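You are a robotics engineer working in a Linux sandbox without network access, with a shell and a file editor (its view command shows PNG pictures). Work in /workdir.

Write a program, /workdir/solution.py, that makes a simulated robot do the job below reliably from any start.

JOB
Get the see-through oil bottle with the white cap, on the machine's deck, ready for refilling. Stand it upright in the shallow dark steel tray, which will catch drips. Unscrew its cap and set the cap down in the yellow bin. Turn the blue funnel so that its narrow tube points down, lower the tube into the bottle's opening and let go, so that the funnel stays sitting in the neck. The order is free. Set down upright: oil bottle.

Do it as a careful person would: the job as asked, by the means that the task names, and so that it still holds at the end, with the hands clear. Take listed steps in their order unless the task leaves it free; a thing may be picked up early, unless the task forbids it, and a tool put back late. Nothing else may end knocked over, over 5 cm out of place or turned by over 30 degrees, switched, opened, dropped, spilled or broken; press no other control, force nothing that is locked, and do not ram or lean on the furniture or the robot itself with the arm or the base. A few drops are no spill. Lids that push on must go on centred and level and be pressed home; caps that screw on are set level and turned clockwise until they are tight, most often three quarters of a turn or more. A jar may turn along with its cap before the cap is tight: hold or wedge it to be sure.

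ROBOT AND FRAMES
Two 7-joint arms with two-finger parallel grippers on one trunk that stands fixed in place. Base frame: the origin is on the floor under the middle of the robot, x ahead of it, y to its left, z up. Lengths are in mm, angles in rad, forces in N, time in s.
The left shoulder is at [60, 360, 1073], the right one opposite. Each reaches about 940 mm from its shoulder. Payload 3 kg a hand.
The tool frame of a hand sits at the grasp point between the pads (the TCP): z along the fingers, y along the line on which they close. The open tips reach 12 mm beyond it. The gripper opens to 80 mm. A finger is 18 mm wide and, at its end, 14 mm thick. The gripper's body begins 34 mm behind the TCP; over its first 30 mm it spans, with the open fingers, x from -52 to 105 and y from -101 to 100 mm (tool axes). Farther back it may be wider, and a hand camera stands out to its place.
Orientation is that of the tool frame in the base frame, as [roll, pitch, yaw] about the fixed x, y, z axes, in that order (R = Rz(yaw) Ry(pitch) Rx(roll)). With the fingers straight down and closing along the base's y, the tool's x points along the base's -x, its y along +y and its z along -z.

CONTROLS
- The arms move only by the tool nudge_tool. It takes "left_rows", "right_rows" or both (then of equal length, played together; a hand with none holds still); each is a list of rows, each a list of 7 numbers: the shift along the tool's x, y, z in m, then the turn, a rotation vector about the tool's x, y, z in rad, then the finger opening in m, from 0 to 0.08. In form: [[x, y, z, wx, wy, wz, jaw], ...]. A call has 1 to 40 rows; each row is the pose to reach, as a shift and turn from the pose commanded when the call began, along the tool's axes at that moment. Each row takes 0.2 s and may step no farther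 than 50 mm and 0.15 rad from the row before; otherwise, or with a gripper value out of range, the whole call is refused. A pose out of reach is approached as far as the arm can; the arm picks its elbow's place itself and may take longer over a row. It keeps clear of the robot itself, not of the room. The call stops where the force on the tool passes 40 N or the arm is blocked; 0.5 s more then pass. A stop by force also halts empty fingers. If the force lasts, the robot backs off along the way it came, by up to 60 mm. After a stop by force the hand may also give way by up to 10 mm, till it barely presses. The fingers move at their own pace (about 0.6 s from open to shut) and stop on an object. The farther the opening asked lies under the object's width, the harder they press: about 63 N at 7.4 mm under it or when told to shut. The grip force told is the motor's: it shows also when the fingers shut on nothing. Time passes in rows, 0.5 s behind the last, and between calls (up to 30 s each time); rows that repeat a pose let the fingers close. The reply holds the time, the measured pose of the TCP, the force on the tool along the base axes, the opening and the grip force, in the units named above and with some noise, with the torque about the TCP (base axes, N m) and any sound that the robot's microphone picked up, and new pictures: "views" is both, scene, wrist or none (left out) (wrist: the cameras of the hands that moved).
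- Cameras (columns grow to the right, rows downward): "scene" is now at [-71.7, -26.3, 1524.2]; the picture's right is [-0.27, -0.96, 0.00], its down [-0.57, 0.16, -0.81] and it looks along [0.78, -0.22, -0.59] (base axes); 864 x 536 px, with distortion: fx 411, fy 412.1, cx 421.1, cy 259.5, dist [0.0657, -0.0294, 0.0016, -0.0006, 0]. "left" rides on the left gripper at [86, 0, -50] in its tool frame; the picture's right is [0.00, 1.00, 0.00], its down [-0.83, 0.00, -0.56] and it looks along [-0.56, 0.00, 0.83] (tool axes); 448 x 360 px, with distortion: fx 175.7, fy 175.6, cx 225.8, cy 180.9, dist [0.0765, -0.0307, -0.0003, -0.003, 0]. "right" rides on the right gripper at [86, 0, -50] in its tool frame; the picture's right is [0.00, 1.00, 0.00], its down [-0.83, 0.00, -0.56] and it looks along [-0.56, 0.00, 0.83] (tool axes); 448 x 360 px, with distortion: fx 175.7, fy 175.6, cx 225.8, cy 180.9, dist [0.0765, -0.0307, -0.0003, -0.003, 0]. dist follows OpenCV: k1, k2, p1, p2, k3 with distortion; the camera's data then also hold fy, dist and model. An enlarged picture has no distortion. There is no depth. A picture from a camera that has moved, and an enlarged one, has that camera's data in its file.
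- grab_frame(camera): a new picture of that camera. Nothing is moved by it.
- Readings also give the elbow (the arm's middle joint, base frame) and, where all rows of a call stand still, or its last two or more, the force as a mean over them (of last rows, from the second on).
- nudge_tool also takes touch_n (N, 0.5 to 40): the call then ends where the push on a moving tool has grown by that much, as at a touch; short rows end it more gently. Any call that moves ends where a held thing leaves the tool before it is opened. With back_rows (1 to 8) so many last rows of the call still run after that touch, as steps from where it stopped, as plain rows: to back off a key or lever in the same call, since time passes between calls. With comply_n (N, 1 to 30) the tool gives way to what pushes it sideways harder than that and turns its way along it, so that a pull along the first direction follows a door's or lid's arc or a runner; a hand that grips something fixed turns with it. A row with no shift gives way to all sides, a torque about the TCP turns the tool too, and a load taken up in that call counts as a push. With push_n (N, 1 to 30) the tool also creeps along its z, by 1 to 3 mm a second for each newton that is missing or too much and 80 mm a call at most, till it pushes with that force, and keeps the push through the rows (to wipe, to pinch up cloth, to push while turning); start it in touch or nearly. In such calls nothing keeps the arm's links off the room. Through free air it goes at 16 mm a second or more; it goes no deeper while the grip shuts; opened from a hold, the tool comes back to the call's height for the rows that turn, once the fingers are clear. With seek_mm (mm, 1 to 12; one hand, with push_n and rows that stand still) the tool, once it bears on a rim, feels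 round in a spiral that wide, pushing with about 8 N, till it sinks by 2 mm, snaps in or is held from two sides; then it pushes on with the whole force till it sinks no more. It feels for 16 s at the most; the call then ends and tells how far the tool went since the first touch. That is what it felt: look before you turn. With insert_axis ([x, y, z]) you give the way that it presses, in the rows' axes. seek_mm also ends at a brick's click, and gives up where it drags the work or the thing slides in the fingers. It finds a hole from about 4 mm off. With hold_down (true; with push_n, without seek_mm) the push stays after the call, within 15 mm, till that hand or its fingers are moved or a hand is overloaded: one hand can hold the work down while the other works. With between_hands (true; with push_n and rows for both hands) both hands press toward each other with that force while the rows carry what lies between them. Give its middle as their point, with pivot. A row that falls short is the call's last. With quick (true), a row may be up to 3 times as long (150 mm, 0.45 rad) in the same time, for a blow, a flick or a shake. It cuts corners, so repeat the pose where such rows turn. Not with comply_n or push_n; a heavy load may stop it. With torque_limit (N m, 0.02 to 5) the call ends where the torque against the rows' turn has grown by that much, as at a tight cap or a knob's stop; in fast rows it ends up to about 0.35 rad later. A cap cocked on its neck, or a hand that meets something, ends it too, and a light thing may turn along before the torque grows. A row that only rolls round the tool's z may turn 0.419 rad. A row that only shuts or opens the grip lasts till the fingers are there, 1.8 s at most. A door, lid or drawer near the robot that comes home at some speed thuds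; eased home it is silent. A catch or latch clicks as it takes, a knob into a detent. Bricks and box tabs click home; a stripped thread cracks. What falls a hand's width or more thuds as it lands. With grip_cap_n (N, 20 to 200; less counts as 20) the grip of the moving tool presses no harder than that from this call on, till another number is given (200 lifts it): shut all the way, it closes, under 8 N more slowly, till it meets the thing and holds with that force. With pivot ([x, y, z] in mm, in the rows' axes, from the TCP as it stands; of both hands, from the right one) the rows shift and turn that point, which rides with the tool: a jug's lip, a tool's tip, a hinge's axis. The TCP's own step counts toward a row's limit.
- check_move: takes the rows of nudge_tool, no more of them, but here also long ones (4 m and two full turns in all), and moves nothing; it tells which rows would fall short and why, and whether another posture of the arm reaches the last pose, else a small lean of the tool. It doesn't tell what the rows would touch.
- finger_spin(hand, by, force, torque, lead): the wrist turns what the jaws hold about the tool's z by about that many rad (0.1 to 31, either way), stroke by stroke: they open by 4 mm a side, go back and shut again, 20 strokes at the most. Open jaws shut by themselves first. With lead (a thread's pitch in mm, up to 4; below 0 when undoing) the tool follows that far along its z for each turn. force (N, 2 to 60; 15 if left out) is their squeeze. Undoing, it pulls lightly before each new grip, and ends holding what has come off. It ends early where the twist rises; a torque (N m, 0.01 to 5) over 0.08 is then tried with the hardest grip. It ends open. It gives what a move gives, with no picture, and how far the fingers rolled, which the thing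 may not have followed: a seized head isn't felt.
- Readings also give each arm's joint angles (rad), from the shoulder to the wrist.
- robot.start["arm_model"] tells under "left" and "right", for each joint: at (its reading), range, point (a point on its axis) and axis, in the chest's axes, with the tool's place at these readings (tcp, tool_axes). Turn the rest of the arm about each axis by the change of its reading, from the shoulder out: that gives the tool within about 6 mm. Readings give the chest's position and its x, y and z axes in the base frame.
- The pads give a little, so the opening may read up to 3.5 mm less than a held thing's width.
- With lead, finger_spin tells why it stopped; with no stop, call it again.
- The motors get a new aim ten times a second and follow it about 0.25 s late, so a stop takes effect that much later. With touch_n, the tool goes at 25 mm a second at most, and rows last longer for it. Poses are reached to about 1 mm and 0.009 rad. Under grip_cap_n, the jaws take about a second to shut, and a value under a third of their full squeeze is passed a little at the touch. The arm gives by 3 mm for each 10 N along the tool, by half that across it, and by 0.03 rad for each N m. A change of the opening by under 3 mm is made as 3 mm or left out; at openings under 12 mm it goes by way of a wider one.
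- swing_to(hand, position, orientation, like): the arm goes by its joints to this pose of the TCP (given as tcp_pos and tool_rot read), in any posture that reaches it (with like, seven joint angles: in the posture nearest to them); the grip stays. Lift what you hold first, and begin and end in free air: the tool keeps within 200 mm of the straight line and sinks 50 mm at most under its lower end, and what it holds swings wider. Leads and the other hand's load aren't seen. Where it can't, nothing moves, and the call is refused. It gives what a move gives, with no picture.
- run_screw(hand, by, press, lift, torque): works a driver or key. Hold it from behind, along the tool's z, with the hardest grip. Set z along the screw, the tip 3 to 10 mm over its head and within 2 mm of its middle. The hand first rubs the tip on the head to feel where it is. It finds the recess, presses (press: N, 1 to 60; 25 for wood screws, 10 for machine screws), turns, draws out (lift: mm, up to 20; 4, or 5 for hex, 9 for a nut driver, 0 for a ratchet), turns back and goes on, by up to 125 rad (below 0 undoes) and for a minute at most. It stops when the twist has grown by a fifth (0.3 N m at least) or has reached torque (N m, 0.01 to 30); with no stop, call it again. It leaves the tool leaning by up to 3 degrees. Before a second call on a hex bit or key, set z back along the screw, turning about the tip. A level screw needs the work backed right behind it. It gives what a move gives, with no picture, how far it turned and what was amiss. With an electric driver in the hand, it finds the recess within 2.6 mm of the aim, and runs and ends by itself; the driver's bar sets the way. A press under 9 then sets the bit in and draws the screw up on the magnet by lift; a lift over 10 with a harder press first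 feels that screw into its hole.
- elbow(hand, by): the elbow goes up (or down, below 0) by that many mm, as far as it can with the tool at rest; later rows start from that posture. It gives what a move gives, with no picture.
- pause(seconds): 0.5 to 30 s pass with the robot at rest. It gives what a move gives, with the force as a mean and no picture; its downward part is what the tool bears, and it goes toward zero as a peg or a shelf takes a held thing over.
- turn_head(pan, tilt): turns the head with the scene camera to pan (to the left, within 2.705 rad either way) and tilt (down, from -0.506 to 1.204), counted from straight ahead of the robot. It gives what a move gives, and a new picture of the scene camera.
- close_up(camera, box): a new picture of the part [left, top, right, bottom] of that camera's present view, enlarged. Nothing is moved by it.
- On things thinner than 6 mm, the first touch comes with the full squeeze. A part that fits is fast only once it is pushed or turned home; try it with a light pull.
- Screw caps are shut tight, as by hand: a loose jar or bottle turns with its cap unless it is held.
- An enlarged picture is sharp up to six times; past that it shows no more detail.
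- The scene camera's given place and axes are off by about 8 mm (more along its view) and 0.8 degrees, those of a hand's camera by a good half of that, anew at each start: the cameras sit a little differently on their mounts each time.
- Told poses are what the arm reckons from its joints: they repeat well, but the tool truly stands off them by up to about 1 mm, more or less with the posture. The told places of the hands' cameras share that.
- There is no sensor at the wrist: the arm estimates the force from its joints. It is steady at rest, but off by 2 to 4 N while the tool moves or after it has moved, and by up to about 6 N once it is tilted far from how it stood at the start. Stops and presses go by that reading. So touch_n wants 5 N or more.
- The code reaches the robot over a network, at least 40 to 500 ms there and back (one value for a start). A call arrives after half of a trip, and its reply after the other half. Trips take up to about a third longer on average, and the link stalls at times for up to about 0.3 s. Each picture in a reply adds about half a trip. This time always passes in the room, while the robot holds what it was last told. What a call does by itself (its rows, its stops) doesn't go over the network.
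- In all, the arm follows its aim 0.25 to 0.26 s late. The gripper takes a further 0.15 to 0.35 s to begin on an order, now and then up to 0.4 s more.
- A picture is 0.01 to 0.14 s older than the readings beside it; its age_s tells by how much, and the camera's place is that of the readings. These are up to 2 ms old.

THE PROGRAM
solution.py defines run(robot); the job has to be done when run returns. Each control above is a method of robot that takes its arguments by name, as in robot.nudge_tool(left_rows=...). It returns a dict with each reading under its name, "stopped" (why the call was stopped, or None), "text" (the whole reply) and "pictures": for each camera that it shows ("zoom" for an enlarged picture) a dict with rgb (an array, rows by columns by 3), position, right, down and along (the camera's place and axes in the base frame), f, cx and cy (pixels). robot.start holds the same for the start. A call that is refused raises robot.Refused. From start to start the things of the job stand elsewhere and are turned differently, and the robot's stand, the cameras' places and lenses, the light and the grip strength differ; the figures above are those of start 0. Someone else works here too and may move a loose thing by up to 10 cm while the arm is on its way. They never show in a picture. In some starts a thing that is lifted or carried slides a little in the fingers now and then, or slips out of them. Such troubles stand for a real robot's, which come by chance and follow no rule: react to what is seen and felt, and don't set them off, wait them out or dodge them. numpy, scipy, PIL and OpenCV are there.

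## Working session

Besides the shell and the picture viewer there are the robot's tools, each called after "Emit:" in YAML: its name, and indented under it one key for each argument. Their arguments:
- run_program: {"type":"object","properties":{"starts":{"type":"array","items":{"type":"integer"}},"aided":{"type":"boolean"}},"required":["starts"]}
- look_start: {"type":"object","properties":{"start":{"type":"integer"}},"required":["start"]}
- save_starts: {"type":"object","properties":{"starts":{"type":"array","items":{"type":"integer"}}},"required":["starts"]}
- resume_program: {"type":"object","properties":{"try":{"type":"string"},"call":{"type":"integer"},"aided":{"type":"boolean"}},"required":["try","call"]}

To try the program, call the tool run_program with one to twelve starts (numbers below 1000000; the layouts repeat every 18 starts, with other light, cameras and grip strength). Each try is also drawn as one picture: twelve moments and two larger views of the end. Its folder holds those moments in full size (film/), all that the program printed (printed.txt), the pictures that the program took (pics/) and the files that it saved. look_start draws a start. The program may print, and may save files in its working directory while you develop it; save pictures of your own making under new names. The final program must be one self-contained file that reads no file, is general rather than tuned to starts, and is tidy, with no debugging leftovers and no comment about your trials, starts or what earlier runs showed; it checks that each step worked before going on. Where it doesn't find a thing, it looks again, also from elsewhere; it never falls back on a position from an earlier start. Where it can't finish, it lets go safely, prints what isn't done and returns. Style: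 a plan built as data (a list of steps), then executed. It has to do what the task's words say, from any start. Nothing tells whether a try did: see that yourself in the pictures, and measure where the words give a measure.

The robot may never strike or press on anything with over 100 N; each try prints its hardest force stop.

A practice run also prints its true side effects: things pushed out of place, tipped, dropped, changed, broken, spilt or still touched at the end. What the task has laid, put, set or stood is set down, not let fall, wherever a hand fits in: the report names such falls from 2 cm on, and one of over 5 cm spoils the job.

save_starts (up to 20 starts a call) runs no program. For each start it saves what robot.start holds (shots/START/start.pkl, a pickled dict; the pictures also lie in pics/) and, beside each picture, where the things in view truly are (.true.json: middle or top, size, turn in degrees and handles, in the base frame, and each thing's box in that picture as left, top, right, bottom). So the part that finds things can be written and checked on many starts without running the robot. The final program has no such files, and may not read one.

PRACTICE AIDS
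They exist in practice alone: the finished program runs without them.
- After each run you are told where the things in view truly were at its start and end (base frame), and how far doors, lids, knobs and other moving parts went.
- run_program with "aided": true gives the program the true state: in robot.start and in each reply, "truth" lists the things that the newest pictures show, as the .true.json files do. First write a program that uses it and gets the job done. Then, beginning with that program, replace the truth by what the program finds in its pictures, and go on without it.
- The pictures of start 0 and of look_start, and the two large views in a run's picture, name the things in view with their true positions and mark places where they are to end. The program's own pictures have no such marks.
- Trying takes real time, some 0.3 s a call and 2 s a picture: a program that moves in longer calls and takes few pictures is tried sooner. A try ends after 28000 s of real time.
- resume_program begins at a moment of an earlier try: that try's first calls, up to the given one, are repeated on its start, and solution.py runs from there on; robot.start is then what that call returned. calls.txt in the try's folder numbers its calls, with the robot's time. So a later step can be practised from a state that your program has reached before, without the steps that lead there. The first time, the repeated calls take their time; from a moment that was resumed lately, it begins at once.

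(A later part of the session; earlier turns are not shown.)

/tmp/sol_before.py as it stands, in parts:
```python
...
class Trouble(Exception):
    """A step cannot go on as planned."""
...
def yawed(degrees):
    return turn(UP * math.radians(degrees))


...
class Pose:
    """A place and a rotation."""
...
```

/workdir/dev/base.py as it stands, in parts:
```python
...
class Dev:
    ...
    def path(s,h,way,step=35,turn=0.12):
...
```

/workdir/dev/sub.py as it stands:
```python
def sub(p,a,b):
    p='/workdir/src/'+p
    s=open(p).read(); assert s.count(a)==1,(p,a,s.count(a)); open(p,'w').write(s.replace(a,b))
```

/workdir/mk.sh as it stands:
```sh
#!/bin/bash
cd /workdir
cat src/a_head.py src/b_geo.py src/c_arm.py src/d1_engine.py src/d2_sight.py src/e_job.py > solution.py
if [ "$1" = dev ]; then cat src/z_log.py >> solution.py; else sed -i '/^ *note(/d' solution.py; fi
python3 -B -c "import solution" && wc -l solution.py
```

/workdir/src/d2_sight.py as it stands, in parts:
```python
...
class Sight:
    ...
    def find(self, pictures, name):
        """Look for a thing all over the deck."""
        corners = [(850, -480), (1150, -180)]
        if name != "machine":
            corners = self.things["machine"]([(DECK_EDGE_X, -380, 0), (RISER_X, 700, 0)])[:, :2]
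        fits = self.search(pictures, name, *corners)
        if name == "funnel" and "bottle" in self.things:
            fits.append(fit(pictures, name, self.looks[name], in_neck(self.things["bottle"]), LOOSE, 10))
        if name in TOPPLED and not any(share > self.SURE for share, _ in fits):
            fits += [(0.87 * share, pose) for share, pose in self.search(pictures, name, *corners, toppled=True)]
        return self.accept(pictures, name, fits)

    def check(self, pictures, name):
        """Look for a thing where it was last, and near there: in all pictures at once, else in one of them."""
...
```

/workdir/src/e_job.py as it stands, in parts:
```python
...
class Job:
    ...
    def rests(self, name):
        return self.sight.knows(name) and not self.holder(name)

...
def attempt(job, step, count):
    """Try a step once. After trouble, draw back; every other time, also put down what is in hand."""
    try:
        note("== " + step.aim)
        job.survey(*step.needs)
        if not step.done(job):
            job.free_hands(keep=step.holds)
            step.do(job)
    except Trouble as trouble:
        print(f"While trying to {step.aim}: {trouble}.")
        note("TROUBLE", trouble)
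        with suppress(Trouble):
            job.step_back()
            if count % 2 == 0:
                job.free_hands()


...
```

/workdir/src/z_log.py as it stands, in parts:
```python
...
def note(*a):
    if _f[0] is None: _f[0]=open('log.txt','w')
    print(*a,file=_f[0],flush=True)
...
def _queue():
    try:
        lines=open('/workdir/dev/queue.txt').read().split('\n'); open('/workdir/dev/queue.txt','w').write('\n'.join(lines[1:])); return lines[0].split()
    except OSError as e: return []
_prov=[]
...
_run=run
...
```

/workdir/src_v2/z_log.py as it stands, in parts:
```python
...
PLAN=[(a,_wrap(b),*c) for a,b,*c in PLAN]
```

Emit:
run_program:
  starts: [222,223,224,225,226,227,228,229,230,231,232,233]
  aided: true

```text
start 222: the program ran to its end; ended at 270 s after 131 calls; force stops 0; side effects: none; picture: runs/031_start222/film.png
truly, at the start (base frame, mm): lube oil bottle middle [767.0, -259.0, 959.0], turned 117.0 degrees; purge tray middle [836.0, 69.0, 880.0], turned -117.0 degrees; yellow regrind bin middle [893.0, -429.0, 910.0], turned -83.0 degrees; funnel middle [933.0, -173.0, 922.0], turned 4.0 degrees; oil bottle top [767.0, -259.0, 864.0], turned 117.0 degrees; lube oil bottle cap middle [767.0, -259.0, 1053.0], turned 117.0 degrees
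truly, at the end (base frame, mm): lube oil bottle middle [800.0, 27.0, 963.0], turned 130.0 degrees; purge tray middle [836.0, 69.0, 880.0], turned -117.0 degrees; yellow regrind bin middle [893.0, -429.0, 910.0], turned -83.0 degrees; funnel middle [808.0, 33.0, 1070.0], turned 41.0 degrees; oil bottle top [800.0, 27.0, 868.0], turned 130.0 degrees
truly, parts that move: injection unit slides from 0 (shut) to 240 (open) mm: 0 at the start, 0 to 0 on the way, 0 at the end
Done.

start 223: the program ran to its end; ended at 303 s after 137 calls; force stops 0; side effects: none; picture: runs/031_start223/film.png
truly, at the start (base frame, mm): lube oil bottle middle [675.0, -261.0, 959.0], turned -45.0 degrees; purge tray middle [772.0, 174.0, 880.0], turned -95.0 degrees; yellow regrind bin middle [832.0, -497.0, 910.0], turned 50.0 degrees; funnel middle [900.0, -158.0, 922.0], turned 94.0 degrees; oil bottle top [675.0, -261.0, 864.0], turned -45.0 degrees; lube oil bottle cap middle [675.0, -261.0, 1053.0], turned -45.0 degrees
truly, at the end (base frame, mm): lube oil bottle middle [733.0, 135.0, 963.0], turned -25.0 degrees; purge tray middle [772.0, 174.0, 880.0], turned -95.0 degrees; yellow regrind bin middle [832.0, -497.0, 910.0], turned 50.0 degrees; funnel middle [739.0, 127.0, 1070.0], turned -53.0 degrees; oil bottle top [733.0, 135.0, 868.0], turned -25.0 degrees; work gloves middle [768.0, 448.0, 873.0], turned -85.0 degrees
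truly, parts that move: injection unit slides from 0 (shut) to 240 (open) mm: 0 at the start, 0 to 0 on the way, 0 at the end
Done.

start 224: the program ran to its end; ended at 290 s after 139 calls; force stops 0; side effects: none; picture: runs/031_start224/film.png
truly, at the start (base frame, mm): lube oil bottle middle [909.0, -129.0, 959.0], turned -6.0 degrees; purge tray middle [790.0, 150.0, 880.0], turned 0.0 degrees; yellow regrind bin middle [805.0, -499.0, 910.0], turned -74.0 degrees; funnel middle [760.0, -70.0, 922.0], turned -90.0 degrees; oil bottle top [909.0, -129.0, 864.0], turned -6.0 degrees; lube oil bottle cap middle [909.0, -129.0, 1053.0], turned -6.0 degrees
truly, at the end (base frame, mm): lube oil bottle middle [743.0, 116.0, 963.0], turned 9.0 degrees; purge tray middle [790.0, 150.0, 880.0], turned 0.0 degrees; yellow regrind bin middle [805.0, -499.0, 910.0], turned -74.0 degrees; funnel middle [733.0, 117.0, 1070.0], turned 176.0 degrees; oil bottle top [743.0, 116.0, 868.0], turned 9.0 degrees; work gloves middle [768.0, 448.0, 873.0], turned -85.0 degrees; lube oil bottle cap middle [800.0, -441.0, 881.0], turned -74.0 degrees
truly, parts that move: injection unit slides from 0 (shut) to 240 (open) mm: 0 at the start, 0 to 0 on the way, 0 at the end
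Done.

start 225: the program ran to its end; ended at 292 s after 134 calls; force stops 0; side effects: none; picture: runs/031_start225/film.png
truly, at the start (base frame, mm): lube oil bottle middle [692.0, -79.0, 959.0], turned 68.0 degrees; purge tray middle [851.0, 109.0, 880.0], turned -86.0 degrees; yellow regrind bin middle [744.0, -347.0, 910.0], turned -5.0 degrees; funnel middle [877.0, -119.0, 922.0], turned -29.0 degrees; oil bottle top [692.0, -79.0, 864.0], turned 68.0 degrees; lube oil bottle cap middle [692.0, -79.0, 1053.0], turned 68.0 degrees
truly, at the end (base frame, mm): lube oil bottle middle [784.0, 61.0, 963.0], turned 67.0 degrees; purge tray middle [851.0, 109.0, 880.0], turned -86.0 degrees; yellow regrind bin middle [744.0, -347.0, 910.0], turned -5.0 degrees; funnel middle [788.0, 70.0, 1070.0], turned 67.0 degrees; oil bottle top [784.0, 61.0, 868.0], turned 67.0 degrees; work gloves middle [768.0, 448.0, 873.0], turned -85.0 degrees
truly, parts that move: injection unit slides from 0 (shut) to 240 (open) mm: 0 at the start, 0 to 0 on the way, 0 at the end
Done.

start 226: the program ran to its end; ended at 300 s after 139 calls; force stops 0; side effects: none; picture: runs/031_start226/film.png
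truly, at the start (base frame, mm): lube oil bottle middle [900.0, -132.0, 959.0], turned 120.0 degrees; purge tray middle [760.0, 165.0, 880.0], turned -81.0 degrees; yellow regrind bin middle [742.0, -408.0, 910.0], turned 124.0 degrees; funnel middle [760.0, -70.0, 922.0], turned -90.0 degrees; oil bottle top [900.0, -132.0, 864.0], turned 120.0 degrees; lube oil bottle cap middle [900.0, -132.0, 1053.0], turned 120.0 degrees
truly, at the end (base frame, mm): lube oil bottle middle [726.0, 144.0, 963.0], turned 143.0 degrees; purge tray middle [760.0, 165.0, 880.0], turned -81.0 degrees; yellow regrind bin middle [742.0, -408.0, 910.0], turned 124.0 degrees; funnel middle [716.0, 144.0, 1070.0], turned 175.0 degrees; oil bottle top [726.0, 144.0, 868.0], turned 143.0 degrees; work gloves middle [768.0, 448.0, 873.0], turned -85.0 degrees
truly, parts that move: injection unit slides from 0 (shut) to 240 (open) mm: 0 at the start, 0 to 0 on the way, 0 at the end
Done.

start 227: the program ran to its end; ended at 329 s after 153 calls; force stops 0; side effects: none; picture: runs/031_start227/film.png
truly, at the start (base frame, mm): lube oil bottle middle [743.0, -326.0, 959.0], turned -16.0 degrees; purge tray middle [790.0, 200.0, 880.0], turned 0.0 degrees; yellow regrind bin middle [760.0, -529.0, 910.0], turned 32.0 degrees; funnel middle [766.0, -135.0, 922.0], turned 118.0 degrees; oil bottle top [743.0, -326.0, 864.0], turned -16.0 degrees; lube oil bottle cap middle [743.0, -326.0, 1053.0], turned -16.0 degrees
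truly, at the end (base frame, mm): lube oil bottle middle [737.0, 118.0, 963.0], turned 21.0 degrees; purge tray middle [790.0, 200.0, 880.0], turned 0.0 degrees; yellow regrind bin middle [760.0, -529.0, 910.0], turned 32.0 degrees; funnel middle [739.0, 109.0, 1070.0], turned -78.0 degrees; oil bottle top [737.0, 118.0, 868.0], turned 21.0 degrees; work gloves middle [768.0, 498.0, 873.0], turned -85.0 degrees
truly, parts that move: injection unit slides from 0 (shut) to 240 (open) mm: 0 at the start, 0 to 0 on the way, 0 at the end
While trying to seat the funnel in the neck: the funnel has caught on something.
Done.

start 228: the program ran to its end; ended at 277 s after 132 calls; force stops 0; side effects: none; picture: runs/031_start228/film.png
truly, at the start (base frame, mm): lube oil bottle middle [948.0, -171.0, 959.0], turned 87.0 degrees; purge tray middle [891.0, 176.0, 880.0], turned -87.0 degrees; yellow regrind bin middle [828.0, -356.0, 910.0], turned 97.0 degrees; funnel middle [810.0, -20.0, 922.0], turned -90.0 degrees; oil bottle top [948.0, -171.0, 864.0], turned 87.0 degrees
truly, at the end (base frame, mm): lube oil bottle middle [794.0, 120.0, 963.0], turned 107.0 degrees; purge tray middle [891.0, 176.0, 880.0], turned -87.0 degrees; yellow regrind bin middle [828.0, -356.0, 910.0], turned 97.0 degrees; funnel middle [784.0, 119.0, 1070.0], turned -173.0 degrees; oil bottle top [794.0, 120.0, 868.0], turned 107.0 degrees
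truly, parts that move: injection unit slides from 0 (shut) to 240 (open) mm: 0 at the start, 0 to 0 on the way, 0 at the end
Done.

start 229: the program ran to its end; ended at 307 s after 139 calls; force stops 0; side effects: none; picture: runs/031_start229/film.png
truly, at the start (base frame, mm): lube oil bottle middle [778.0, -368.0, 959.0], turned -9.0 degrees; purge tray middle [840.0, 150.0, 880.0], turned 0.0 degrees; yellow regrind bin middle [941.0, -451.0, 910.0], turned 79.0 degrees; funnel middle [941.0, -236.0, 922.0], turned 39.0 degrees; oil bottle top [778.0, -368.0, 864.0], turned -9.0 degrees; lube oil bottle cap middle [778.0, -368.0, 1053.0], turned -9.0 degrees
truly, at the end (base frame, mm): lube oil bottle middle [798.0, 51.0, 963.0], turned 21.0 degrees; purge tray middle [840.0, 150.0, 880.0], turned 0.0 degrees; yellow regrind bin middle [941.0, -451.0, 910.0], turned 79.0 degrees; funnel middle [807.0, 48.0, 1070.0], turned -17.0 degrees; oil bottle top [798.0, 51.0, 868.0], turned 21.0 degrees
truly, parts that move: injection unit slides from 0 (shut) to 240 (open) mm: 0 at the start, 0 to 0 on the way, 0 at the end
Done.

start 230: the program ran to its end; ended at 317 s after 137 calls; force stops 0; side effects: none; picture: runs/031_start230/film.png
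truly, at the start (base frame, mm): lube oil bottle middle [810.0, -251.0, 959.0], turned 126.0 degrees; purge tray middle [890.0, 100.0, 880.0], turned 0.0 degrees; yellow regrind bin middle [919.0, -591.0, 910.0], turned -45.0 degrees; funnel middle [860.0, -120.0, 922.0], turned -90.0 degrees; oil bottle top [810.0, -251.0, 864.0], turned 126.0 degrees; lube oil bottle cap middle [810.0, -251.0, 1053.0], turned 126.0 degrees
truly, at the end (base frame, mm): lube oil bottle middle [841.0, 35.0, 963.0], turned 139.0 degrees; purge tray middle [890.0, 100.0, 880.0], turned 0.0 degrees; yellow regrind bin middle [919.0, -591.0, 910.0], turned -45.0 degrees; funnel middle [831.0, 36.0, 1070.0], turned 174.0 degrees; oil bottle top [841.0, 35.0, 868.0], turned 139.0 degrees
Done.

start 231: the program ran to its end; ended at 281 s after 132 calls; force stops 0; side effects: none; picture: runs/031_start231/film.png
truly, at the start (base frame, mm): lube oil bottle middle [888.0, -201.0, 959.0], turned -73.0 degrees; purge tray middle [840.0, 150.0, 880.0], turned 0.0 degrees; yellow regrind bin middle [916.0, -460.0, 910.0], turned 8.0 degrees; funnel middle [746.0, -148.0, 922.0], turned 89.0 degrees; oil bottle top [888.0, -201.0, 864.0], turned -73.0 degrees; lube oil bottle cap middle [888.0, -201.0, 1053.0], turned -73.0 degrees; work gloves middle [818.0, 448.0, 873.0], turned -85.0 degrees
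truly, at the end (base frame, mm): lube oil bottle middle [797.0, 56.0, 963.0], turned -56.0 degrees; purge tray middle [840.0, 150.0, 880.0], turned 0.0 degrees; yellow regrind bin middle [916.0, -460.0, 910.0], turned 8.0 degrees; funnel middle [805.0, 49.0, 1070.0], turned -42.0 degrees; oil bottle top [797.0, 56.0, 868.0], turned -56.0 degrees
truly, parts that move: injection unit slides from 0 (shut) to 240 (open) mm: 0 at the start, 0 to 0 on the way, 0 at the end
Done.

start 232: the program ran to its end; ended at 294 s after 134 calls; force stops 0; side effects: none; picture: runs/031_start232/film.png
truly, at the start (base frame, mm): lube oil bottle middle [925.0, -218.0, 959.0], turned 98.0 degrees; purge tray middle [808.0, 179.0, 880.0], turned -86.0 degrees; yellow regrind bin middle [837.0, -448.0, 910.0], turned 54.0 degrees; funnel middle [778.0, -155.0, 922.0], turned 89.0 degrees; oil bottle top [925.0, -218.0, 864.0], turned 98.0 degrees
truly, at the end (base frame, mm): lube oil bottle middle [727.0, 142.0, 963.0], turned 136.0 degrees; purge tray middle [808.0, 179.0, 880.0], turned -86.0 degrees; yellow regrind bin middle [837.0, -448.0, 910.0], turned 54.0 degrees; funnel middle [734.0, 135.0, 1070.0], turned -44.0 degrees; oil bottle top [727.0, 142.0, 868.0], turned 136.0 degrees; work gloves middle [768.0, 498.0, 873.0], turned -85.0 degrees
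truly, parts that move: injection unit slides from 0 (shut) to 240 (open) mm: 0 at the start, 0 to 0 on the way, 0 at the end
Done.

start 233: the program ran to its end; ended at 290 s after 132 calls; force stops 0; side effects: none; picture: runs/031_start233/film.png
truly, at the start (base frame, mm): lube oil bottle middle [929.0, -105.0, 959.0], turned 11.0 degrees; purge tray middle [840.0, 100.0, 880.0], turned 0.0 degrees; yellow regrind bin middle [803.0, -560.0, 910.0], turned -86.0 degrees; funnel middle [810.0, -120.0, 922.0], turned -90.0 degrees; oil bottle top [929.0, -105.0, 864.0], turned 11.0 degrees
truly, at the end (base frame, mm): lube oil bottle middle [793.0, 50.0, 963.0], turned 27.0 degrees; purge tray middle [840.0, 100.0, 880.0], turned 0.0 degrees; yellow regrind bin middle [803.0, -560.0, 910.0], turned -86.0 degrees; funnel middle [793.0, 60.0, 1071.0], turned 87.0 degrees; oil bottle top [793.0, 50.0, 868.0], turned 27.0 degrees
truly, parts that move: injection unit slides from 0 (shut) to 240 (open) mm: 0 at the start, 0 to 0 on the way, 0 at the end
Done.
```

```bash
cd /workdir; awk '/== seat the/{f=1} f' runs/031_start227/log.txt | cut -c1-200 | sed 's/ q\[[^]]*\]//' | head -50;  awk '/== set the cap/{f=1} /== turn the/{f=0} f' runs/031_start224/log.txt | cut -c1-200 | sed 's/ q\[[^]]*\]//'; for d in runs/031_*; do grep "\* lube oil bottle cap" $d/log.txt | tail -1; done
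```

```text
== seat the funnel in the neck
   115 see funnel x1 ok q0.87/0.00 n1 [ 764.6 -118.  1148.6] tilt 118.3 yaw -40 err [-0.7 -0.7  2. ] dtilt 0.3
116 l t264.1 n10 [699.7 156.4 1206.9] F[0.0 -1.4 -0.6] w3.5/68.1
      * funnel [735.0, 110.0, 1155.0] -71.0 177
117 r t271.2 n24 [675.8 -20.6 1173.2] F[1.1 -3.0 2.5] w44.1/0.0
118 r t272.7 n4 [674.5 19.4 1182.5] F[0.2 -3.1 1.9] w44.1/0.1
   120 see bottle x2 ok q0.90/0.32 n11 [736.  118.6 864.4] tilt 0.3 yaw 36 err [-0.6  0.2  0.4] dtilt 0.3
   120 see funnel x2 ok q0.85/0.00 n1 [ 734.8  119.7 1219.7] tilt 177.1 yaw -79 err [-1.4 -0.8  1.3] dtilt 0.1
121 l t275.0 n2 [704.0 157.6 1191.5] F[-0.7 -1.1 0.1] w3.5/68.0
      * funnel [740.0, 110.0, 1141.0] -74.0 180
   123 see bottle x2 ok q0.90/0.33 n11 [737.1 119.4 864. ] tilt 0.3 yaw 36 err [0.5 1.1 0. ] dtilt 0.3
   123 see funnel x2 ok q0.89/0.00 n1 [ 736.5  119.2 1205.1] tilt 179.6 yaw -85 err [-2.3 -0.4  1.5] dtilt -0.4
124 l t278.5 n21 [703.4 157.4 1173.0] F[-1.4 -0.8 1.6] w2.7/67.8 >> stopped in row 7 (left hand): the force on the tool changed by as much as was asked; the comma
      * funnel [737.0, 106.0, 1125.0] -73.0 176
125 l t279.3 n1 [703.5 157.0 1174.5] F[-0.6 0.2 0.5] w2.7/68.5
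126 l t280.6 n17 [703.2 157.6 1173.5] F[-1.5 -0.3 0.4] w2.7/68.2 >> stopped in row 3 (left hand): the force on the tool changed by as much as was asked; the comman
127 l t281.9 n3 [704.1 157.4 1191.3] F[0.6 -2.2 -1.4] w2.7/67.6
      * funnel [737.0, 107.0, 1142.0] -73.0 177
TROUBLE the funnel has caught on something
128 r t283.7 n4 [674.6 19.1 1182.6] F[0.2 -2.9 1.7] w58.1/0.1
129 r t287.2 n13 [559.1 -399.9 1249.6] F[0.5 -0.4 0.2] w58.1/0.0
130 l t289.5 n8 [711.6 399.7 1230.9] F[0.0 -4.2 0.2] w2.7/68.1
      * funnel [744.0, 349.0, 1182.0] -73.0 177
cpu 4.2
== seat the funnel in the neck
   131 see funnel x1 ok q0.82/0.00 n1 [ 744.2  361.  1244.9] tilt 176.8 yaw -85 err [-0.9 -1.8  1.9] dtilt -0.2
132 l t291.9 n7 [707.4 161.0 1206.2] F[1.1 -0.3 0.0] w2.7/68.3
      * funnel [739.0, 110.0, 1156.0] -77.0 180
133 r t296.9 n13 [675.5 19.6 1182.3] F[1.1 -2.7 1.3] w58.1/0.1
   135 see bottle x2 ok q0.90/0.35 n11 [736.9 118.6 864. ] tilt 0.3 yaw 36 err [ 0.3  0.3 -0. ] dtilt 0.3
   135 see funnel x2 ok q0.80/0.00 n1 [ 736.4  119.1 1220.6] tilt 179.3 yaw -89 err [-3.1 -0.8  1.1] dtilt -0.7
136 l t299.5 n2 [708.8 160.5 1190.7] F[-0.6 -2.1 1.3] w2.7/68.2
      * funnel [740.0, 109.0, 1141.0] -78.0 180
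   138 see bottle x2 ok q0.86/0.30 n11 [736.8 118.7 864. ] tilt 0.3 yaw 36 err [0.2 0.4 0. ] dtilt 0.3
   138 see funnel x2 ok q0.85/0.00 n1 [ 737.4  118.9 1204.7] tilt 179.8 yaw -89 err [-2.2  0.   1.2] dtilt -0.2
139 l t306.0 n21 [707.8 160.7 1119.6] F[0.2 -2.1 0.6] w2.7/67.8 >> stopped in row 21 (left hand): the force on the tool changed by as much as was asked; the comman
      * funnel [739.0, 109.0, 1071.0] -78.0 179
140 l t307.0 n1 [708.1 160.9 1120.8] F[0.3 -2.0 -1.4] w2.7/67.9
141 l t308.3 n4 [708.2 160.6 1119.4] F[0.5 -2.3 0.4] w2.7/68.4 >> stopped in row 3 (left hand): the force on the tool changed by as much as was asked; the commande
142 l t310.1 n4 [708.3 160.4 1119.5] F[0.4 -1.7 -0.4] w12.9/0.1
143 l t311.9 n4 [708.3 160.4 1119.5] F[0.4 -1.7 -0.4] w23.8/0.1
144 l t313.8 n4 [708.3 160.4 1119.5] F[0.5 -1.7 -0.4] w35.9/0.1
145 l t315.4 n4 [708.3 160.4 1119.5] F[0.4 -1.7 -0.4] w47.6/0.1
146 l t317.3 n4 [708.3 160.4 1119.5] F[0.4 -1.7 -0.4] w59.7/0.1
147 l t319.5 n8 [677.4 191.5 1174.1] F[-0.8 -0.7 -1.6] w59.7/0.1
   149 see funnel x2 ok q0.82/0.00 n1 [ 736.4  118.4 1134.8] tilt 179.6 yaw -87 err [-2.  -0.2  2.3] dtilt -0.4
cpu 4.6
== clear the hands
150 r t321.6 n4 [675.6 19.9 1182.2] F[1.2 -2.2 1.4] w72.2/0.1
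151 l t323.4 n4 [677.4 191.2 1174.3] F[-0.9 -1.1 -1.0] w73.7/0.1
== set the cap down in the bin
86 r t192.3 n17 [795.6 -464.0 1028.4] F[1.4 1.1 -0.6] w32.5/67.3
      * lube oil bottle cap [794.0, -462.0, 1026.0] -109.0 58
   87 see bin x1 ok q1.11/0.00 n1 [ 804.3 -498.6  860.7] tilt 0.0 yaw 106 err [-0.7  0.4  0.7] dtilt 0.0
88 r t193.2 n1 [793.5 -464.1 999.5] F[0.0 0.3 0.0] w32.5/68.0
      * lube oil bottle cap [792.0, -463.0, 997.0] -109.0 58
89 r t198.6 n24 [794.4 -465.0 904.2] F[-0.8 1.6 0.8] w32.5/67.6
      * lube oil bottle cap [793.0, -464.0, 901.0] -109.0 57
90 r t200.4 n4 [794.4 -465.0 903.9] F[-0.3 1.2 1.8] w46.4/0.1
      * lube oil bottle cap [806.0, -441.0, 882.0] -38.0 102
91 r t202.7 n9 [796.2 -464.4 1028.0] F[1.3 1.4 0.1] w46.4/0.0
      * lube oil bottle cap [800.0, -441.0, 881.0] -74.0 90
92 r t206.9 n17 [800.5 -453.0 1003.6] F[-1.7 -1.3 3.0] w46.4/0.0
   93 see bin x1 ok q1.09/0.00 n1 [ 805.6 -499.4  861.1] tilt 0.0 yaw 106 err [ 0.6 -0.4  1.1] dtilt 0.0
   93 see cap x1 NO q0.37/0.30 n5 [ 794.  -440.5  872. ] tilt 0.0 yaw 0 err [-6.   0.5 -9. ] dtilt -90.0
   93 see cap x1 ok q0.88/0.00 n4 [ 800.4 -439.9  878.8] tilt 90.8 yaw -168 err [ 0.4  1.1 -2.2] dtilt 0.8
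cpu 10.5
      * lube oil bottle cap [858.0, -478.0, 872.0] -22.0 0
      * lube oil bottle cap [832.0, -442.0, 872.0] -138.0 0
      * lube oil bottle cap [800.0, -441.0, 881.0] -74.0 90
      * lube oil bottle cap [814.0, -368.0, 872.0] -98.0 180
      * lube oil bottle cap [721.0, -478.0, 872.0] 51.0 0
      * lube oil bottle cap [749.0, -555.0, 872.0] -94.0 180
      * lube oil bottle cap [858.0, -329.0, 872.0] -165.0 180
      * lube oil bottle cap [899.0, -362.0, 872.0] 169.0 180
      * lube oil bottle cap [858.0, -564.0, 881.0] 76.0 90
      * lube oil bottle cap [850.0, -416.0, 881.0] -85.0 90
      * lube oil bottle cap [847.0, -406.0, 872.0] -36.0 0
      * lube oil bottle cap [831.0, -571.0, 872.0] 8.0 180
```

```bash
cd /workdir; for d in runs/02[4-9]_* runs/03*; do [ -f $d/log.txt ] || continue; a=$(grep -c "\* purge tray" $d/log.txt); b=$(grep -c "\* yellow regrind" $d/log.txt); c=$(grep "\* lube oil bottle \[" $d/log.txt | grep -c "959.0\]"); e=$(grep "\* funnel" $d/log.txt | grep -c "922.0\]"); [ "$a$b$c$e" != 1111 ] && echo $d $a $b $c $e $(head -1 $d/log.txt); done; grep -h "TROUBLE" runs/031*/log.txt; grep -h " NO \|BAD" runs/031*/log.txt | grep -v "see cap" | cut -c1-140
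```

```text
runs/024_start7 1 1 1 2 provoke ['funnel', 'r', '0.3']
runs/024_start9 1 1 1 2 provoke ['bottle', 'r', '0.3']
runs/026_start110 1 1 2 1 provoke ['bottle', 'r', '-180', '-250', '20', '-35', '90']
runs/026_start111 1 2 1 1 provoke ['cap', 'r', '-150', '-250', '40', '0', '0']
runs/026_start112 1 1 1 2 provoke ['funnel', 'r', '-180', '-250', '40', '60', '90']
runs/027_start201 1 6 2 2 provoke []
runs/027_start205 1 1 1 2 provoke []
runs/028_start212 1 1 1 2 provoke ['bottle', 'r', '-200', '-150', '20', '60', '90']
runs/030_start218 1 2 1 1 provoke ['bottle', 'r', '-130', '-300', '7', '-35', '90']
runs/030_start220 1 1 2 2 provoke ['bottle', 'r', '-150', '-280', '7', '35', '45']
runs/030_start221 1 1 2 1 provoke ['bottle', 'r', '-150', '-250', '7', '-35', '90']
TROUBLE the funnel has caught on something
```

```bash
cd /workdir; cat >> src/z_log.py <<'E'

_shifts={}
def _wrap(fn,names):
    def f(job):
        for n in names:
            if n in _shifts:
                dx,dy,yaw=_shifts.pop(n); t=job.things[n]; job.things[n]=Pose(t.p+[dx,dy,0],yawed(yaw)@t.R); note('SHIFTED',n,dx,dy,yaw)
        return fn(job)
    return f
for _k,_n in ((1,('bottle','tray')),(3,('bin',)),(4,('funnel',))):
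    PLAN[_k]=PLAN[_k]._replace(do=_wrap(PLAN[_k].do,_n))
def run(robot):
    q=_queue(); note('provoke',q)
    if q and q[0]=='shift':
        for k in range(1,len(q),4): _shifts[q[k]]=tuple(map(float,q[k+1:k+4]))
    else: _prov.extend(q)
    _run(robot)
E
./mk.sh dev; cat > dev/queue.txt <<'E'
shift bottle 70 -70 0 tray -70 70 15 bin 0 95 20 funnel 70 -70 30
shift bottle -70 -70 0 tray 70 70 -15 bin -70 -70 -20 funnel -70 -70 -30
shift bottle 95 0 0 tray 0 -95 10 bin 70 70 10 funnel 95 0 0
shift bottle 0 95 0 tray 95 0 0 bin -95 0 0 funnel 0 95 20
shift bottle -95 0 0 tray -95 0 -10 bin 0 -95 -15 funnel -95 0 0
shift bottle 40 30 0 tray 0 95 0 bin 95 0 0 funnel 30 -40 0
E
```

```text
1509 solution.py
```

Emit:
run_program:
  starts: [234,235,238,240,243,248]
  aided: true

```text
start 234: the program ran to its end; ended at 219 s after 105 calls; force stops 0; side effects: none; picture: runs/032_start234/film.png
truly, at the start (base frame, mm): lube oil bottle middle [868.0, -199.0, 959.0], turned -148.0 degrees; purge tray middle [890.0, 150.0, 880.0], turned 0.0 degrees; yellow regrind bin middle [863.0, -490.0, 910.0], turned -123.0 degrees; funnel middle [860.0, -70.0, 922.0], turned -90.0 degrees; oil bottle top [868.0, -199.0, 864.0], turned -148.0 degrees; lube oil bottle cap middle [868.0, -199.0, 1053.0], turned -148.0 degrees
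truly, at the end (base frame, mm): lube oil bottle middle [872.0, -251.0, 959.0], turned -171.0 degrees; purge tray middle [890.0, 150.0, 880.0], turned 0.0 degrees; yellow regrind bin middle [863.0, -490.0, 910.0], turned -123.0 degrees; funnel middle [860.0, -70.0, 922.0], turned -90.0 degrees; oil bottle top [872.0, -251.0, 864.0], turned -171.0 degrees; lube oil bottle cap middle [872.0, -251.0, 1053.0], turned -171.0 degrees
truly, parts that move: injection unit slides from 0 (shut) to 240 (open) mm: 0 at the start, 0 to 0 on the way, 0 at the end
While trying to stand the bottle in the tray: the right hand cannot bring the bottle over the tray.
While trying to stand the bottle in the tray: the right hand cannot bring the bottle over the tray.
While trying to stand the bottle in the tray: the right hand cannot bring the bottle over the tray.
While trying to stand the bottle in the tray: the right hand cannot bring the bottle over the tray.
While trying to stand the bottle in the tray: the right hand cannot bring the bottle over the tray.
Not done: stand the bottle in the tray; unscrew the cap; set the cap down in the bin; turn the funnel over; seat the funnel in the neck.

start 235: the program ran to its end; ended at 117 s after 49 calls; force stops 0; side effects: none; picture: runs/032_start235/film.png
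truly, at the start (base frame, mm): lube oil bottle middle [880.0, -216.0, 959.0], turned -148.0 degrees; purge tray middle [749.0, 78.0, 880.0], turned -91.0 degrees; yellow regrind bin middle [842.0, -487.0, 910.0], turned -147.0 degrees; funnel middle [678.0, -183.0, 922.0], turned -100.0 degrees; oil bottle top [880.0, -216.0, 864.0], turned -148.0 degrees
truly, at the end (base frame, mm): lube oil bottle middle [880.0, -216.0, 959.0], turned -148.0 degrees; purge tray middle [749.0, 78.0, 880.0], turned -91.0 degrees; yellow regrind bin middle [842.0, -487.0, 910.0], turned -147.0 degrees; funnel middle [678.0, -183.0, 922.0], turned -100.0 degrees; oil bottle top [880.0, -216.0, 864.0], turned -148.0 degrees; lube oil bottle cap middle [880.0, -216.0, 1053.0], turned -148.0 degrees; work gloves middle [768.0, 398.0, 873.0], turned -85.0 degrees
While trying to stand the bottle in the tray: the left hand has no room to grip the bottle.
While trying to stand the bottle in the tray: the left hand has no room to grip the bottle.
While trying to stand the bottle in the tray: the left hand has no room to grip the bottle.
While trying to stand the bottle in the tray: the left hand has no room to grip the bottle.
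While trying to stand the bottle in the tray: the left hand has no room to grip the bottle.
Not done: stand the bottle in the tray; unscrew the cap; set the cap down in the bin; turn the funnel over; seat the funnel in the neck.

start 238: the program ran to its end; ended at 355 s after 148 calls; force stops 0; side effects: none; picture: runs/032_start238/film.png
truly, at the start (base frame, mm): lube oil bottle middle [749.0, -203.0, 959.0], turned -124.0 degrees; purge tray middle [792.0, 147.0, 880.0], turned 85.0 degrees; yellow regrind bin middle [878.0, -424.0, 910.0], turned -161.0 degrees; funnel middle [810.0, -70.0, 922.0], turned -90.0 degrees; oil bottle top [749.0, -203.0, 864.0], turned -124.0 degrees; lube oil bottle cap middle [749.0, -203.0, 1053.0], turned -124.0 degrees
truly, at the end (base frame, mm): lube oil bottle middle [754.0, 106.0, 963.0], turned -104.0 degrees; purge tray middle [792.0, 147.0, 880.0], turned 85.0 degrees; yellow regrind bin middle [878.0, -424.0, 910.0], turned -161.0 degrees; funnel middle [753.0, 116.0, 1070.0], turned 94.0 degrees; oil bottle top [754.0, 106.0, 868.0], turned -104.0 degrees
truly, parts that move: injection unit slides from 0 (shut) to 240 (open) mm: 0 at the start, 0 to 0 on the way, 0 at the end
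Done.

start 240: the program ran to its end; ended at 347 s after 140 calls; force stops 0; side effects: none; picture: runs/032_start240/film.png
truly, at the start (base frame, mm): lube oil bottle middle [767.0, -259.0, 959.0], turned 117.0 degrees; purge tray middle [836.0, 69.0, 880.0], turned -117.0 degrees; yellow regrind bin middle [893.0, -429.0, 910.0], turned -83.0 degrees; funnel middle [933.0, -173.0, 922.0], turned 4.0 degrees; oil bottle top [767.0, -259.0, 864.0], turned 117.0 degrees; lube oil bottle cap middle [767.0, -259.0, 1053.0], turned 117.0 degrees
truly, at the end (base frame, mm): lube oil bottle middle [799.0, 28.0, 963.0], turned 128.0 degrees; purge tray middle [836.0, 69.0, 880.0], turned -117.0 degrees; yellow regrind bin middle [893.0, -429.0, 910.0], turned -83.0 degrees; funnel middle [807.0, 34.0, 1070.0], turned 36.0 degrees; oil bottle top [799.0, 28.0, 868.0], turned 128.0 degrees
truly, parts that move: injection unit slides from 0 (shut) to 240 (open) mm: 0 at the start, 0 to 0 on the way, 0 at the end
Done.

start 243: the program ran to its end; ended at 318 s after 140 calls; force stops 0; side effects: none; picture: runs/032_start243/film.png
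truly, at the start (base frame, mm): lube oil bottle middle [692.0, -79.0, 959.0], turned 68.0 degrees; purge tray middle [851.0, 109.0, 880.0], turned -86.0 degrees; yellow regrind bin middle [744.0, -347.0, 910.0], turned -5.0 degrees; funnel middle [877.0, -119.0, 922.0], turned -29.0 degrees; oil bottle top [692.0, -79.0, 864.0], turned 68.0 degrees; lube oil bottle cap middle [692.0, -79.0, 1053.0], turned 68.0 degrees
truly, at the end (base frame, mm): lube oil bottle middle [784.0, 60.0, 963.0], turned 66.0 degrees; purge tray middle [851.0, 109.0, 880.0], turned -86.0 degrees; yellow regrind bin middle [744.0, -347.0, 910.0], turned -5.0 degrees; funnel middle [786.0, 70.0, 1070.0], turned 77.0 degrees; oil bottle top [784.0, 60.0, 868.0], turned 66.0 degrees; work gloves middle [768.0, 448.0, 873.0], turned -85.0 degrees
truly, parts that move: injection unit slides from 0 (shut) to 240 (open) mm: 0 at the start, 0 to 0 on the way, 0 at the end
Done.

start 248: the program ran to its end; ended at 331 s after 146 calls; force stops 0; side effects: none; picture: runs/032_start248/film.png
truly, at the start (base frame, mm): lube oil bottle middle [810.0, -251.0, 959.0], turned 126.0 degrees; purge tray middle [890.0, 100.0, 880.0], turned 0.0 degrees; yellow regrind bin middle [919.0, -591.0, 910.0], turned -45.0 degrees; funnel middle [860.0, -120.0, 922.0], turned -90.0 degrees; oil bottle top [810.0, -251.0, 864.0], turned 126.0 degrees; lube oil bottle cap middle [810.0, -251.0, 1053.0], turned 126.0 degrees
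truly, at the end (base frame, mm): lube oil bottle middle [845.0, 49.0, 963.0], turned 141.0 degrees; purge tray middle [890.0, 100.0, 880.0], turned 0.0 degrees; yellow regrind bin middle [919.0, -591.0, 910.0], turned -45.0 degrees; funnel middle [846.0, 59.0, 1070.0], turned 83.0 degrees; oil bottle top [845.0, 49.0, 868.0], turned 141.0 degrees
truly, parts that move: injection unit slides from 0 (shut) to 240 (open) mm: 0 at the start, 0 to 0 on the way, 0 at the end
Done.
```

```bash
cd /workdir; head -qn1 runs/032_*/log.txt; python3 - <<'E'
import sys; sys.path.insert(0,'dev')
from sub import sub
sub('d2_sight.py','''        """Look for a thing all over the deck."""
''','''        """Look for a thing where it was last, and then all over the deck."""
        if name in self.things and self.check(pictures, name):
            return True
''')
sub('e_job.py','''    """Try a step once. After trouble, draw back; every other time, also put down what is in hand."""''','''    """Try a step once. After trouble, draw back. Every other time, also empty the hands and look afresh."""''')
sub('e_job.py','''            if count % 2 == 0:
''','''            if count % 2 == 0:
                job.sight.doubted.update(name for name in step.needs if job.rests(name))
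''')
sub('z_log.py','''                dx,dy,yaw=_shifts.pop(n);''','''                if _shifts[n][2]==99:
                    _shifts.pop(n); job.sight.doubted.update(('machine','tray','bin','bottle','funnel')); raise Trouble('DOUBT')
                dx,dy,yaw=_shifts.pop(n);''')
E
./mk.sh dev; cat > dev/queue.txt <<'E'
shift bottle 0 95 0 tray 95 0 0 bin -95 0 0 funnel 0 0 99
shift bottle 95 0 0 tray 70 70 -15 bin 0 0 99 funnel 95 0 0
shift bottle 70 -70 0 tray 70 70 15 bin 70 -70 20 funnel 0 0 99
shift bottle 70 70 0 tray 0 95 15 bin 0 0 99 funnel -70 70 20
E
```

```text
provoke ['shift', 'bottle', '0', '95', '0', 'tray', '95', '0', '0', 'bin', '-95', '0', '0', 'funnel', '0', '95', '20']
provoke ['shift', 'bottle', '95', '0', '0', 'tray', '0', '-95', '10', 'bin', '70', '70', '10', 'funnel', '95', '0', '0']
provoke ['shift', 'bottle', '40', '30', '0', 'tray', '0', '95', '0', 'bin', '95', '0', '0', 'funnel', '30', '-40', '0']
provoke ['shift', 'bottle', '-95', '0', '0', 'tray', '-95', '0', '-10', 'bin', '0', '-95', '-15', 'funnel', '-95', '0', '0']
provoke ['shift', 'bottle', '-70', '-70', '0', 'tray', '70', '70', '-15', 'bin', '-70', '-70', '-20', 'funnel', '-70', '-70', '-30']
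provoke ['shift', 'bottle', '70', '-70', '0', 'tray', '-70', '70', '15', 'bin', '0', '95', '20', 'funnel', '70', '-70', '30']
1514 solution.py
```

Emit:
run_program:
  starts: [252,253,256,254]
  aided: true

```text
start 252: the program ran to its end; ended at 454 s after 202 calls; force stops 0; side effects: none; picture: runs/033_start252/film.png
truly, at the start (base frame, mm): lube oil bottle middle [868.0, -199.0, 959.0], turned -148.0 degrees; purge tray middle [890.0, 150.0, 880.0], turned 0.0 degrees; yellow regrind bin middle [863.0, -490.0, 910.0], turned -123.0 degrees; funnel middle [860.0, -70.0, 922.0], turned -90.0 degrees; oil bottle top [868.0, -199.0, 864.0], turned -148.0 degrees; lube oil bottle cap middle [868.0, -199.0, 1053.0], turned -148.0 degrees
truly, at the end (base frame, mm): lube oil bottle middle [850.0, 93.0, 963.0], turned -131.0 degrees; purge tray middle [890.0, 150.0, 880.0], turned 0.0 degrees; yellow regrind bin middle [863.0, -490.0, 910.0], turned -123.0 degrees; funnel middle [849.0, 103.0, 1070.0], turned 92.0 degrees; oil bottle top [850.0, 93.0, 868.0], turned -131.0 degrees
truly, parts that move: injection unit slides from 0 (shut) to 240 (open) mm: 0 at the start, 0 to 0 on the way, 0 at the end
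While trying to stand the bottle in the tray: the right hand cannot bring the bottle over the tray.
While trying to stand the bottle in the tray: the right hand cannot bring the bottle over the tray.
While trying to set the cap down in the bin: DOUBT.
While trying to turn the funnel over: the left hand has no room to grip the funnel.
While trying to turn the funnel over: the left hand has no room to grip the funnel.
Done.

start 253: the program ran to its end; ended at 348 s after 166 calls; force stops 0; side effects: none; picture: runs/033_start253/film.png
truly, at the start (base frame, mm): lube oil bottle middle [880.0, -216.0, 959.0], turned -148.0 degrees; purge tray middle [749.0, 78.0, 880.0], turned -91.0 degrees; yellow regrind bin middle [842.0, -487.0, 910.0], turned -147.0 degrees; funnel middle [678.0, -183.0, 922.0], turned -100.0 degrees; oil bottle top [880.0, -216.0, 864.0], turned -148.0 degrees; lube oil bottle cap middle [880.0, -216.0, 1053.0], turned -148.0 degrees
truly, at the end (base frame, mm): lube oil bottle middle [740.0, 83.0, 963.0], turned -126.0 degrees; purge tray middle [749.0, 78.0, 880.0], turned -91.0 degrees; yellow regrind bin middle [842.0, -487.0, 910.0], turned -148.0 degrees; funnel middle [730.0, 83.0, 1070.0], turned 180.0 degrees; oil bottle top [740.0, 83.0, 868.0], turned -126.0 degrees; work gloves middle [768.0, 398.0, 873.0], turned -85.0 degrees
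truly, parts that move: injection unit slides from 0 (shut) to 240 (open) mm: 0 at the start, 0 to 0 on the way, 0 at the end
While trying to stand the bottle in the tray: the left hand has no room to grip the bottle.
While trying to stand the bottle in the tray: the left hand has no room to grip the bottle.
While trying to turn the funnel over: DOUBT.
Done.

start 256: the program ran to its end; ended at 376 s after 165 calls; force stops 0; side effects: none; picture: runs/033_start256/film.png
truly, at the start (base frame, mm): lube oil bottle middle [749.0, -203.0, 959.0], turned -124.0 degrees; purge tray middle [792.0, 147.0, 880.0], turned 85.0 degrees; yellow regrind bin middle [878.0, -424.0, 910.0], turned -161.0 degrees; funnel middle [810.0, -70.0, 922.0], turned -90.0 degrees; oil bottle top [749.0, -203.0, 864.0], turned -124.0 degrees; lube oil bottle cap middle [749.0, -203.0, 1053.0], turned -124.0 degrees; work gloves middle [818.0, 448.0, 873.0], turned -85.0 degrees
truly, at the end (base frame, mm): lube oil bottle middle [758.0, 109.0, 963.0], turned -105.0 degrees; purge tray middle [792.0, 147.0, 880.0], turned 85.0 degrees; yellow regrind bin middle [878.0, -424.0, 910.0], turned -161.0 degrees; funnel middle [758.0, 119.0, 1070.0], turned 91.0 degrees; oil bottle top [758.0, 109.0, 868.0], turned -105.0 degrees; work gloves middle [818.0, 448.0, 873.0], turned -85.0 degrees
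While trying to set the cap down in the bin: DOUBT.
While trying to clear the hands: the right hand finds no clear way.
While trying to clear the hands: the right hand finds no clear way.
While trying to clear the hands: the right hand finds no clear way.
While trying to clear the hands: the right hand finds no clear way.
While trying to clear the hands: the right hand finds no clear way.
Not done: clear the hands.

start 254: the program ran to its end; ended at 340 s after 150 calls; force stops 0; side effects: none; picture: runs/033_start254/film.png
truly, at the start (base frame, mm): lube oil bottle middle [939.0, -290.0, 959.0], turned -178.0 degrees; purge tray middle [822.0, 140.0, 880.0], turned 82.0 degrees; yellow regrind bin middle [835.0, -487.0, 910.0], turned -174.0 degrees; funnel middle [762.0, -88.0, 922.0], turned -30.0 degrees; oil bottle top [939.0, -290.0, 864.0], turned -178.0 degrees
truly, at the end (base frame, mm): lube oil bottle middle [739.0, 115.0, 963.0], turned -145.0 degrees; purge tray middle [822.0, 140.0, 880.0], turned 82.0 degrees; yellow regrind bin middle [835.0, -487.0, 910.0], turned -174.0 degrees; funnel middle [742.0, 125.0, 1070.0], turned 71.0 degrees; oil bottle top [739.0, 115.0, 868.0], turned -145.0 degrees
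truly, parts that move: injection unit slides from 0 (shut) to 240 (open) mm: 0 at the start, 0 to 0 on the way, 0 at the end
While trying to turn the funnel over: DOUBT.
Done.
```

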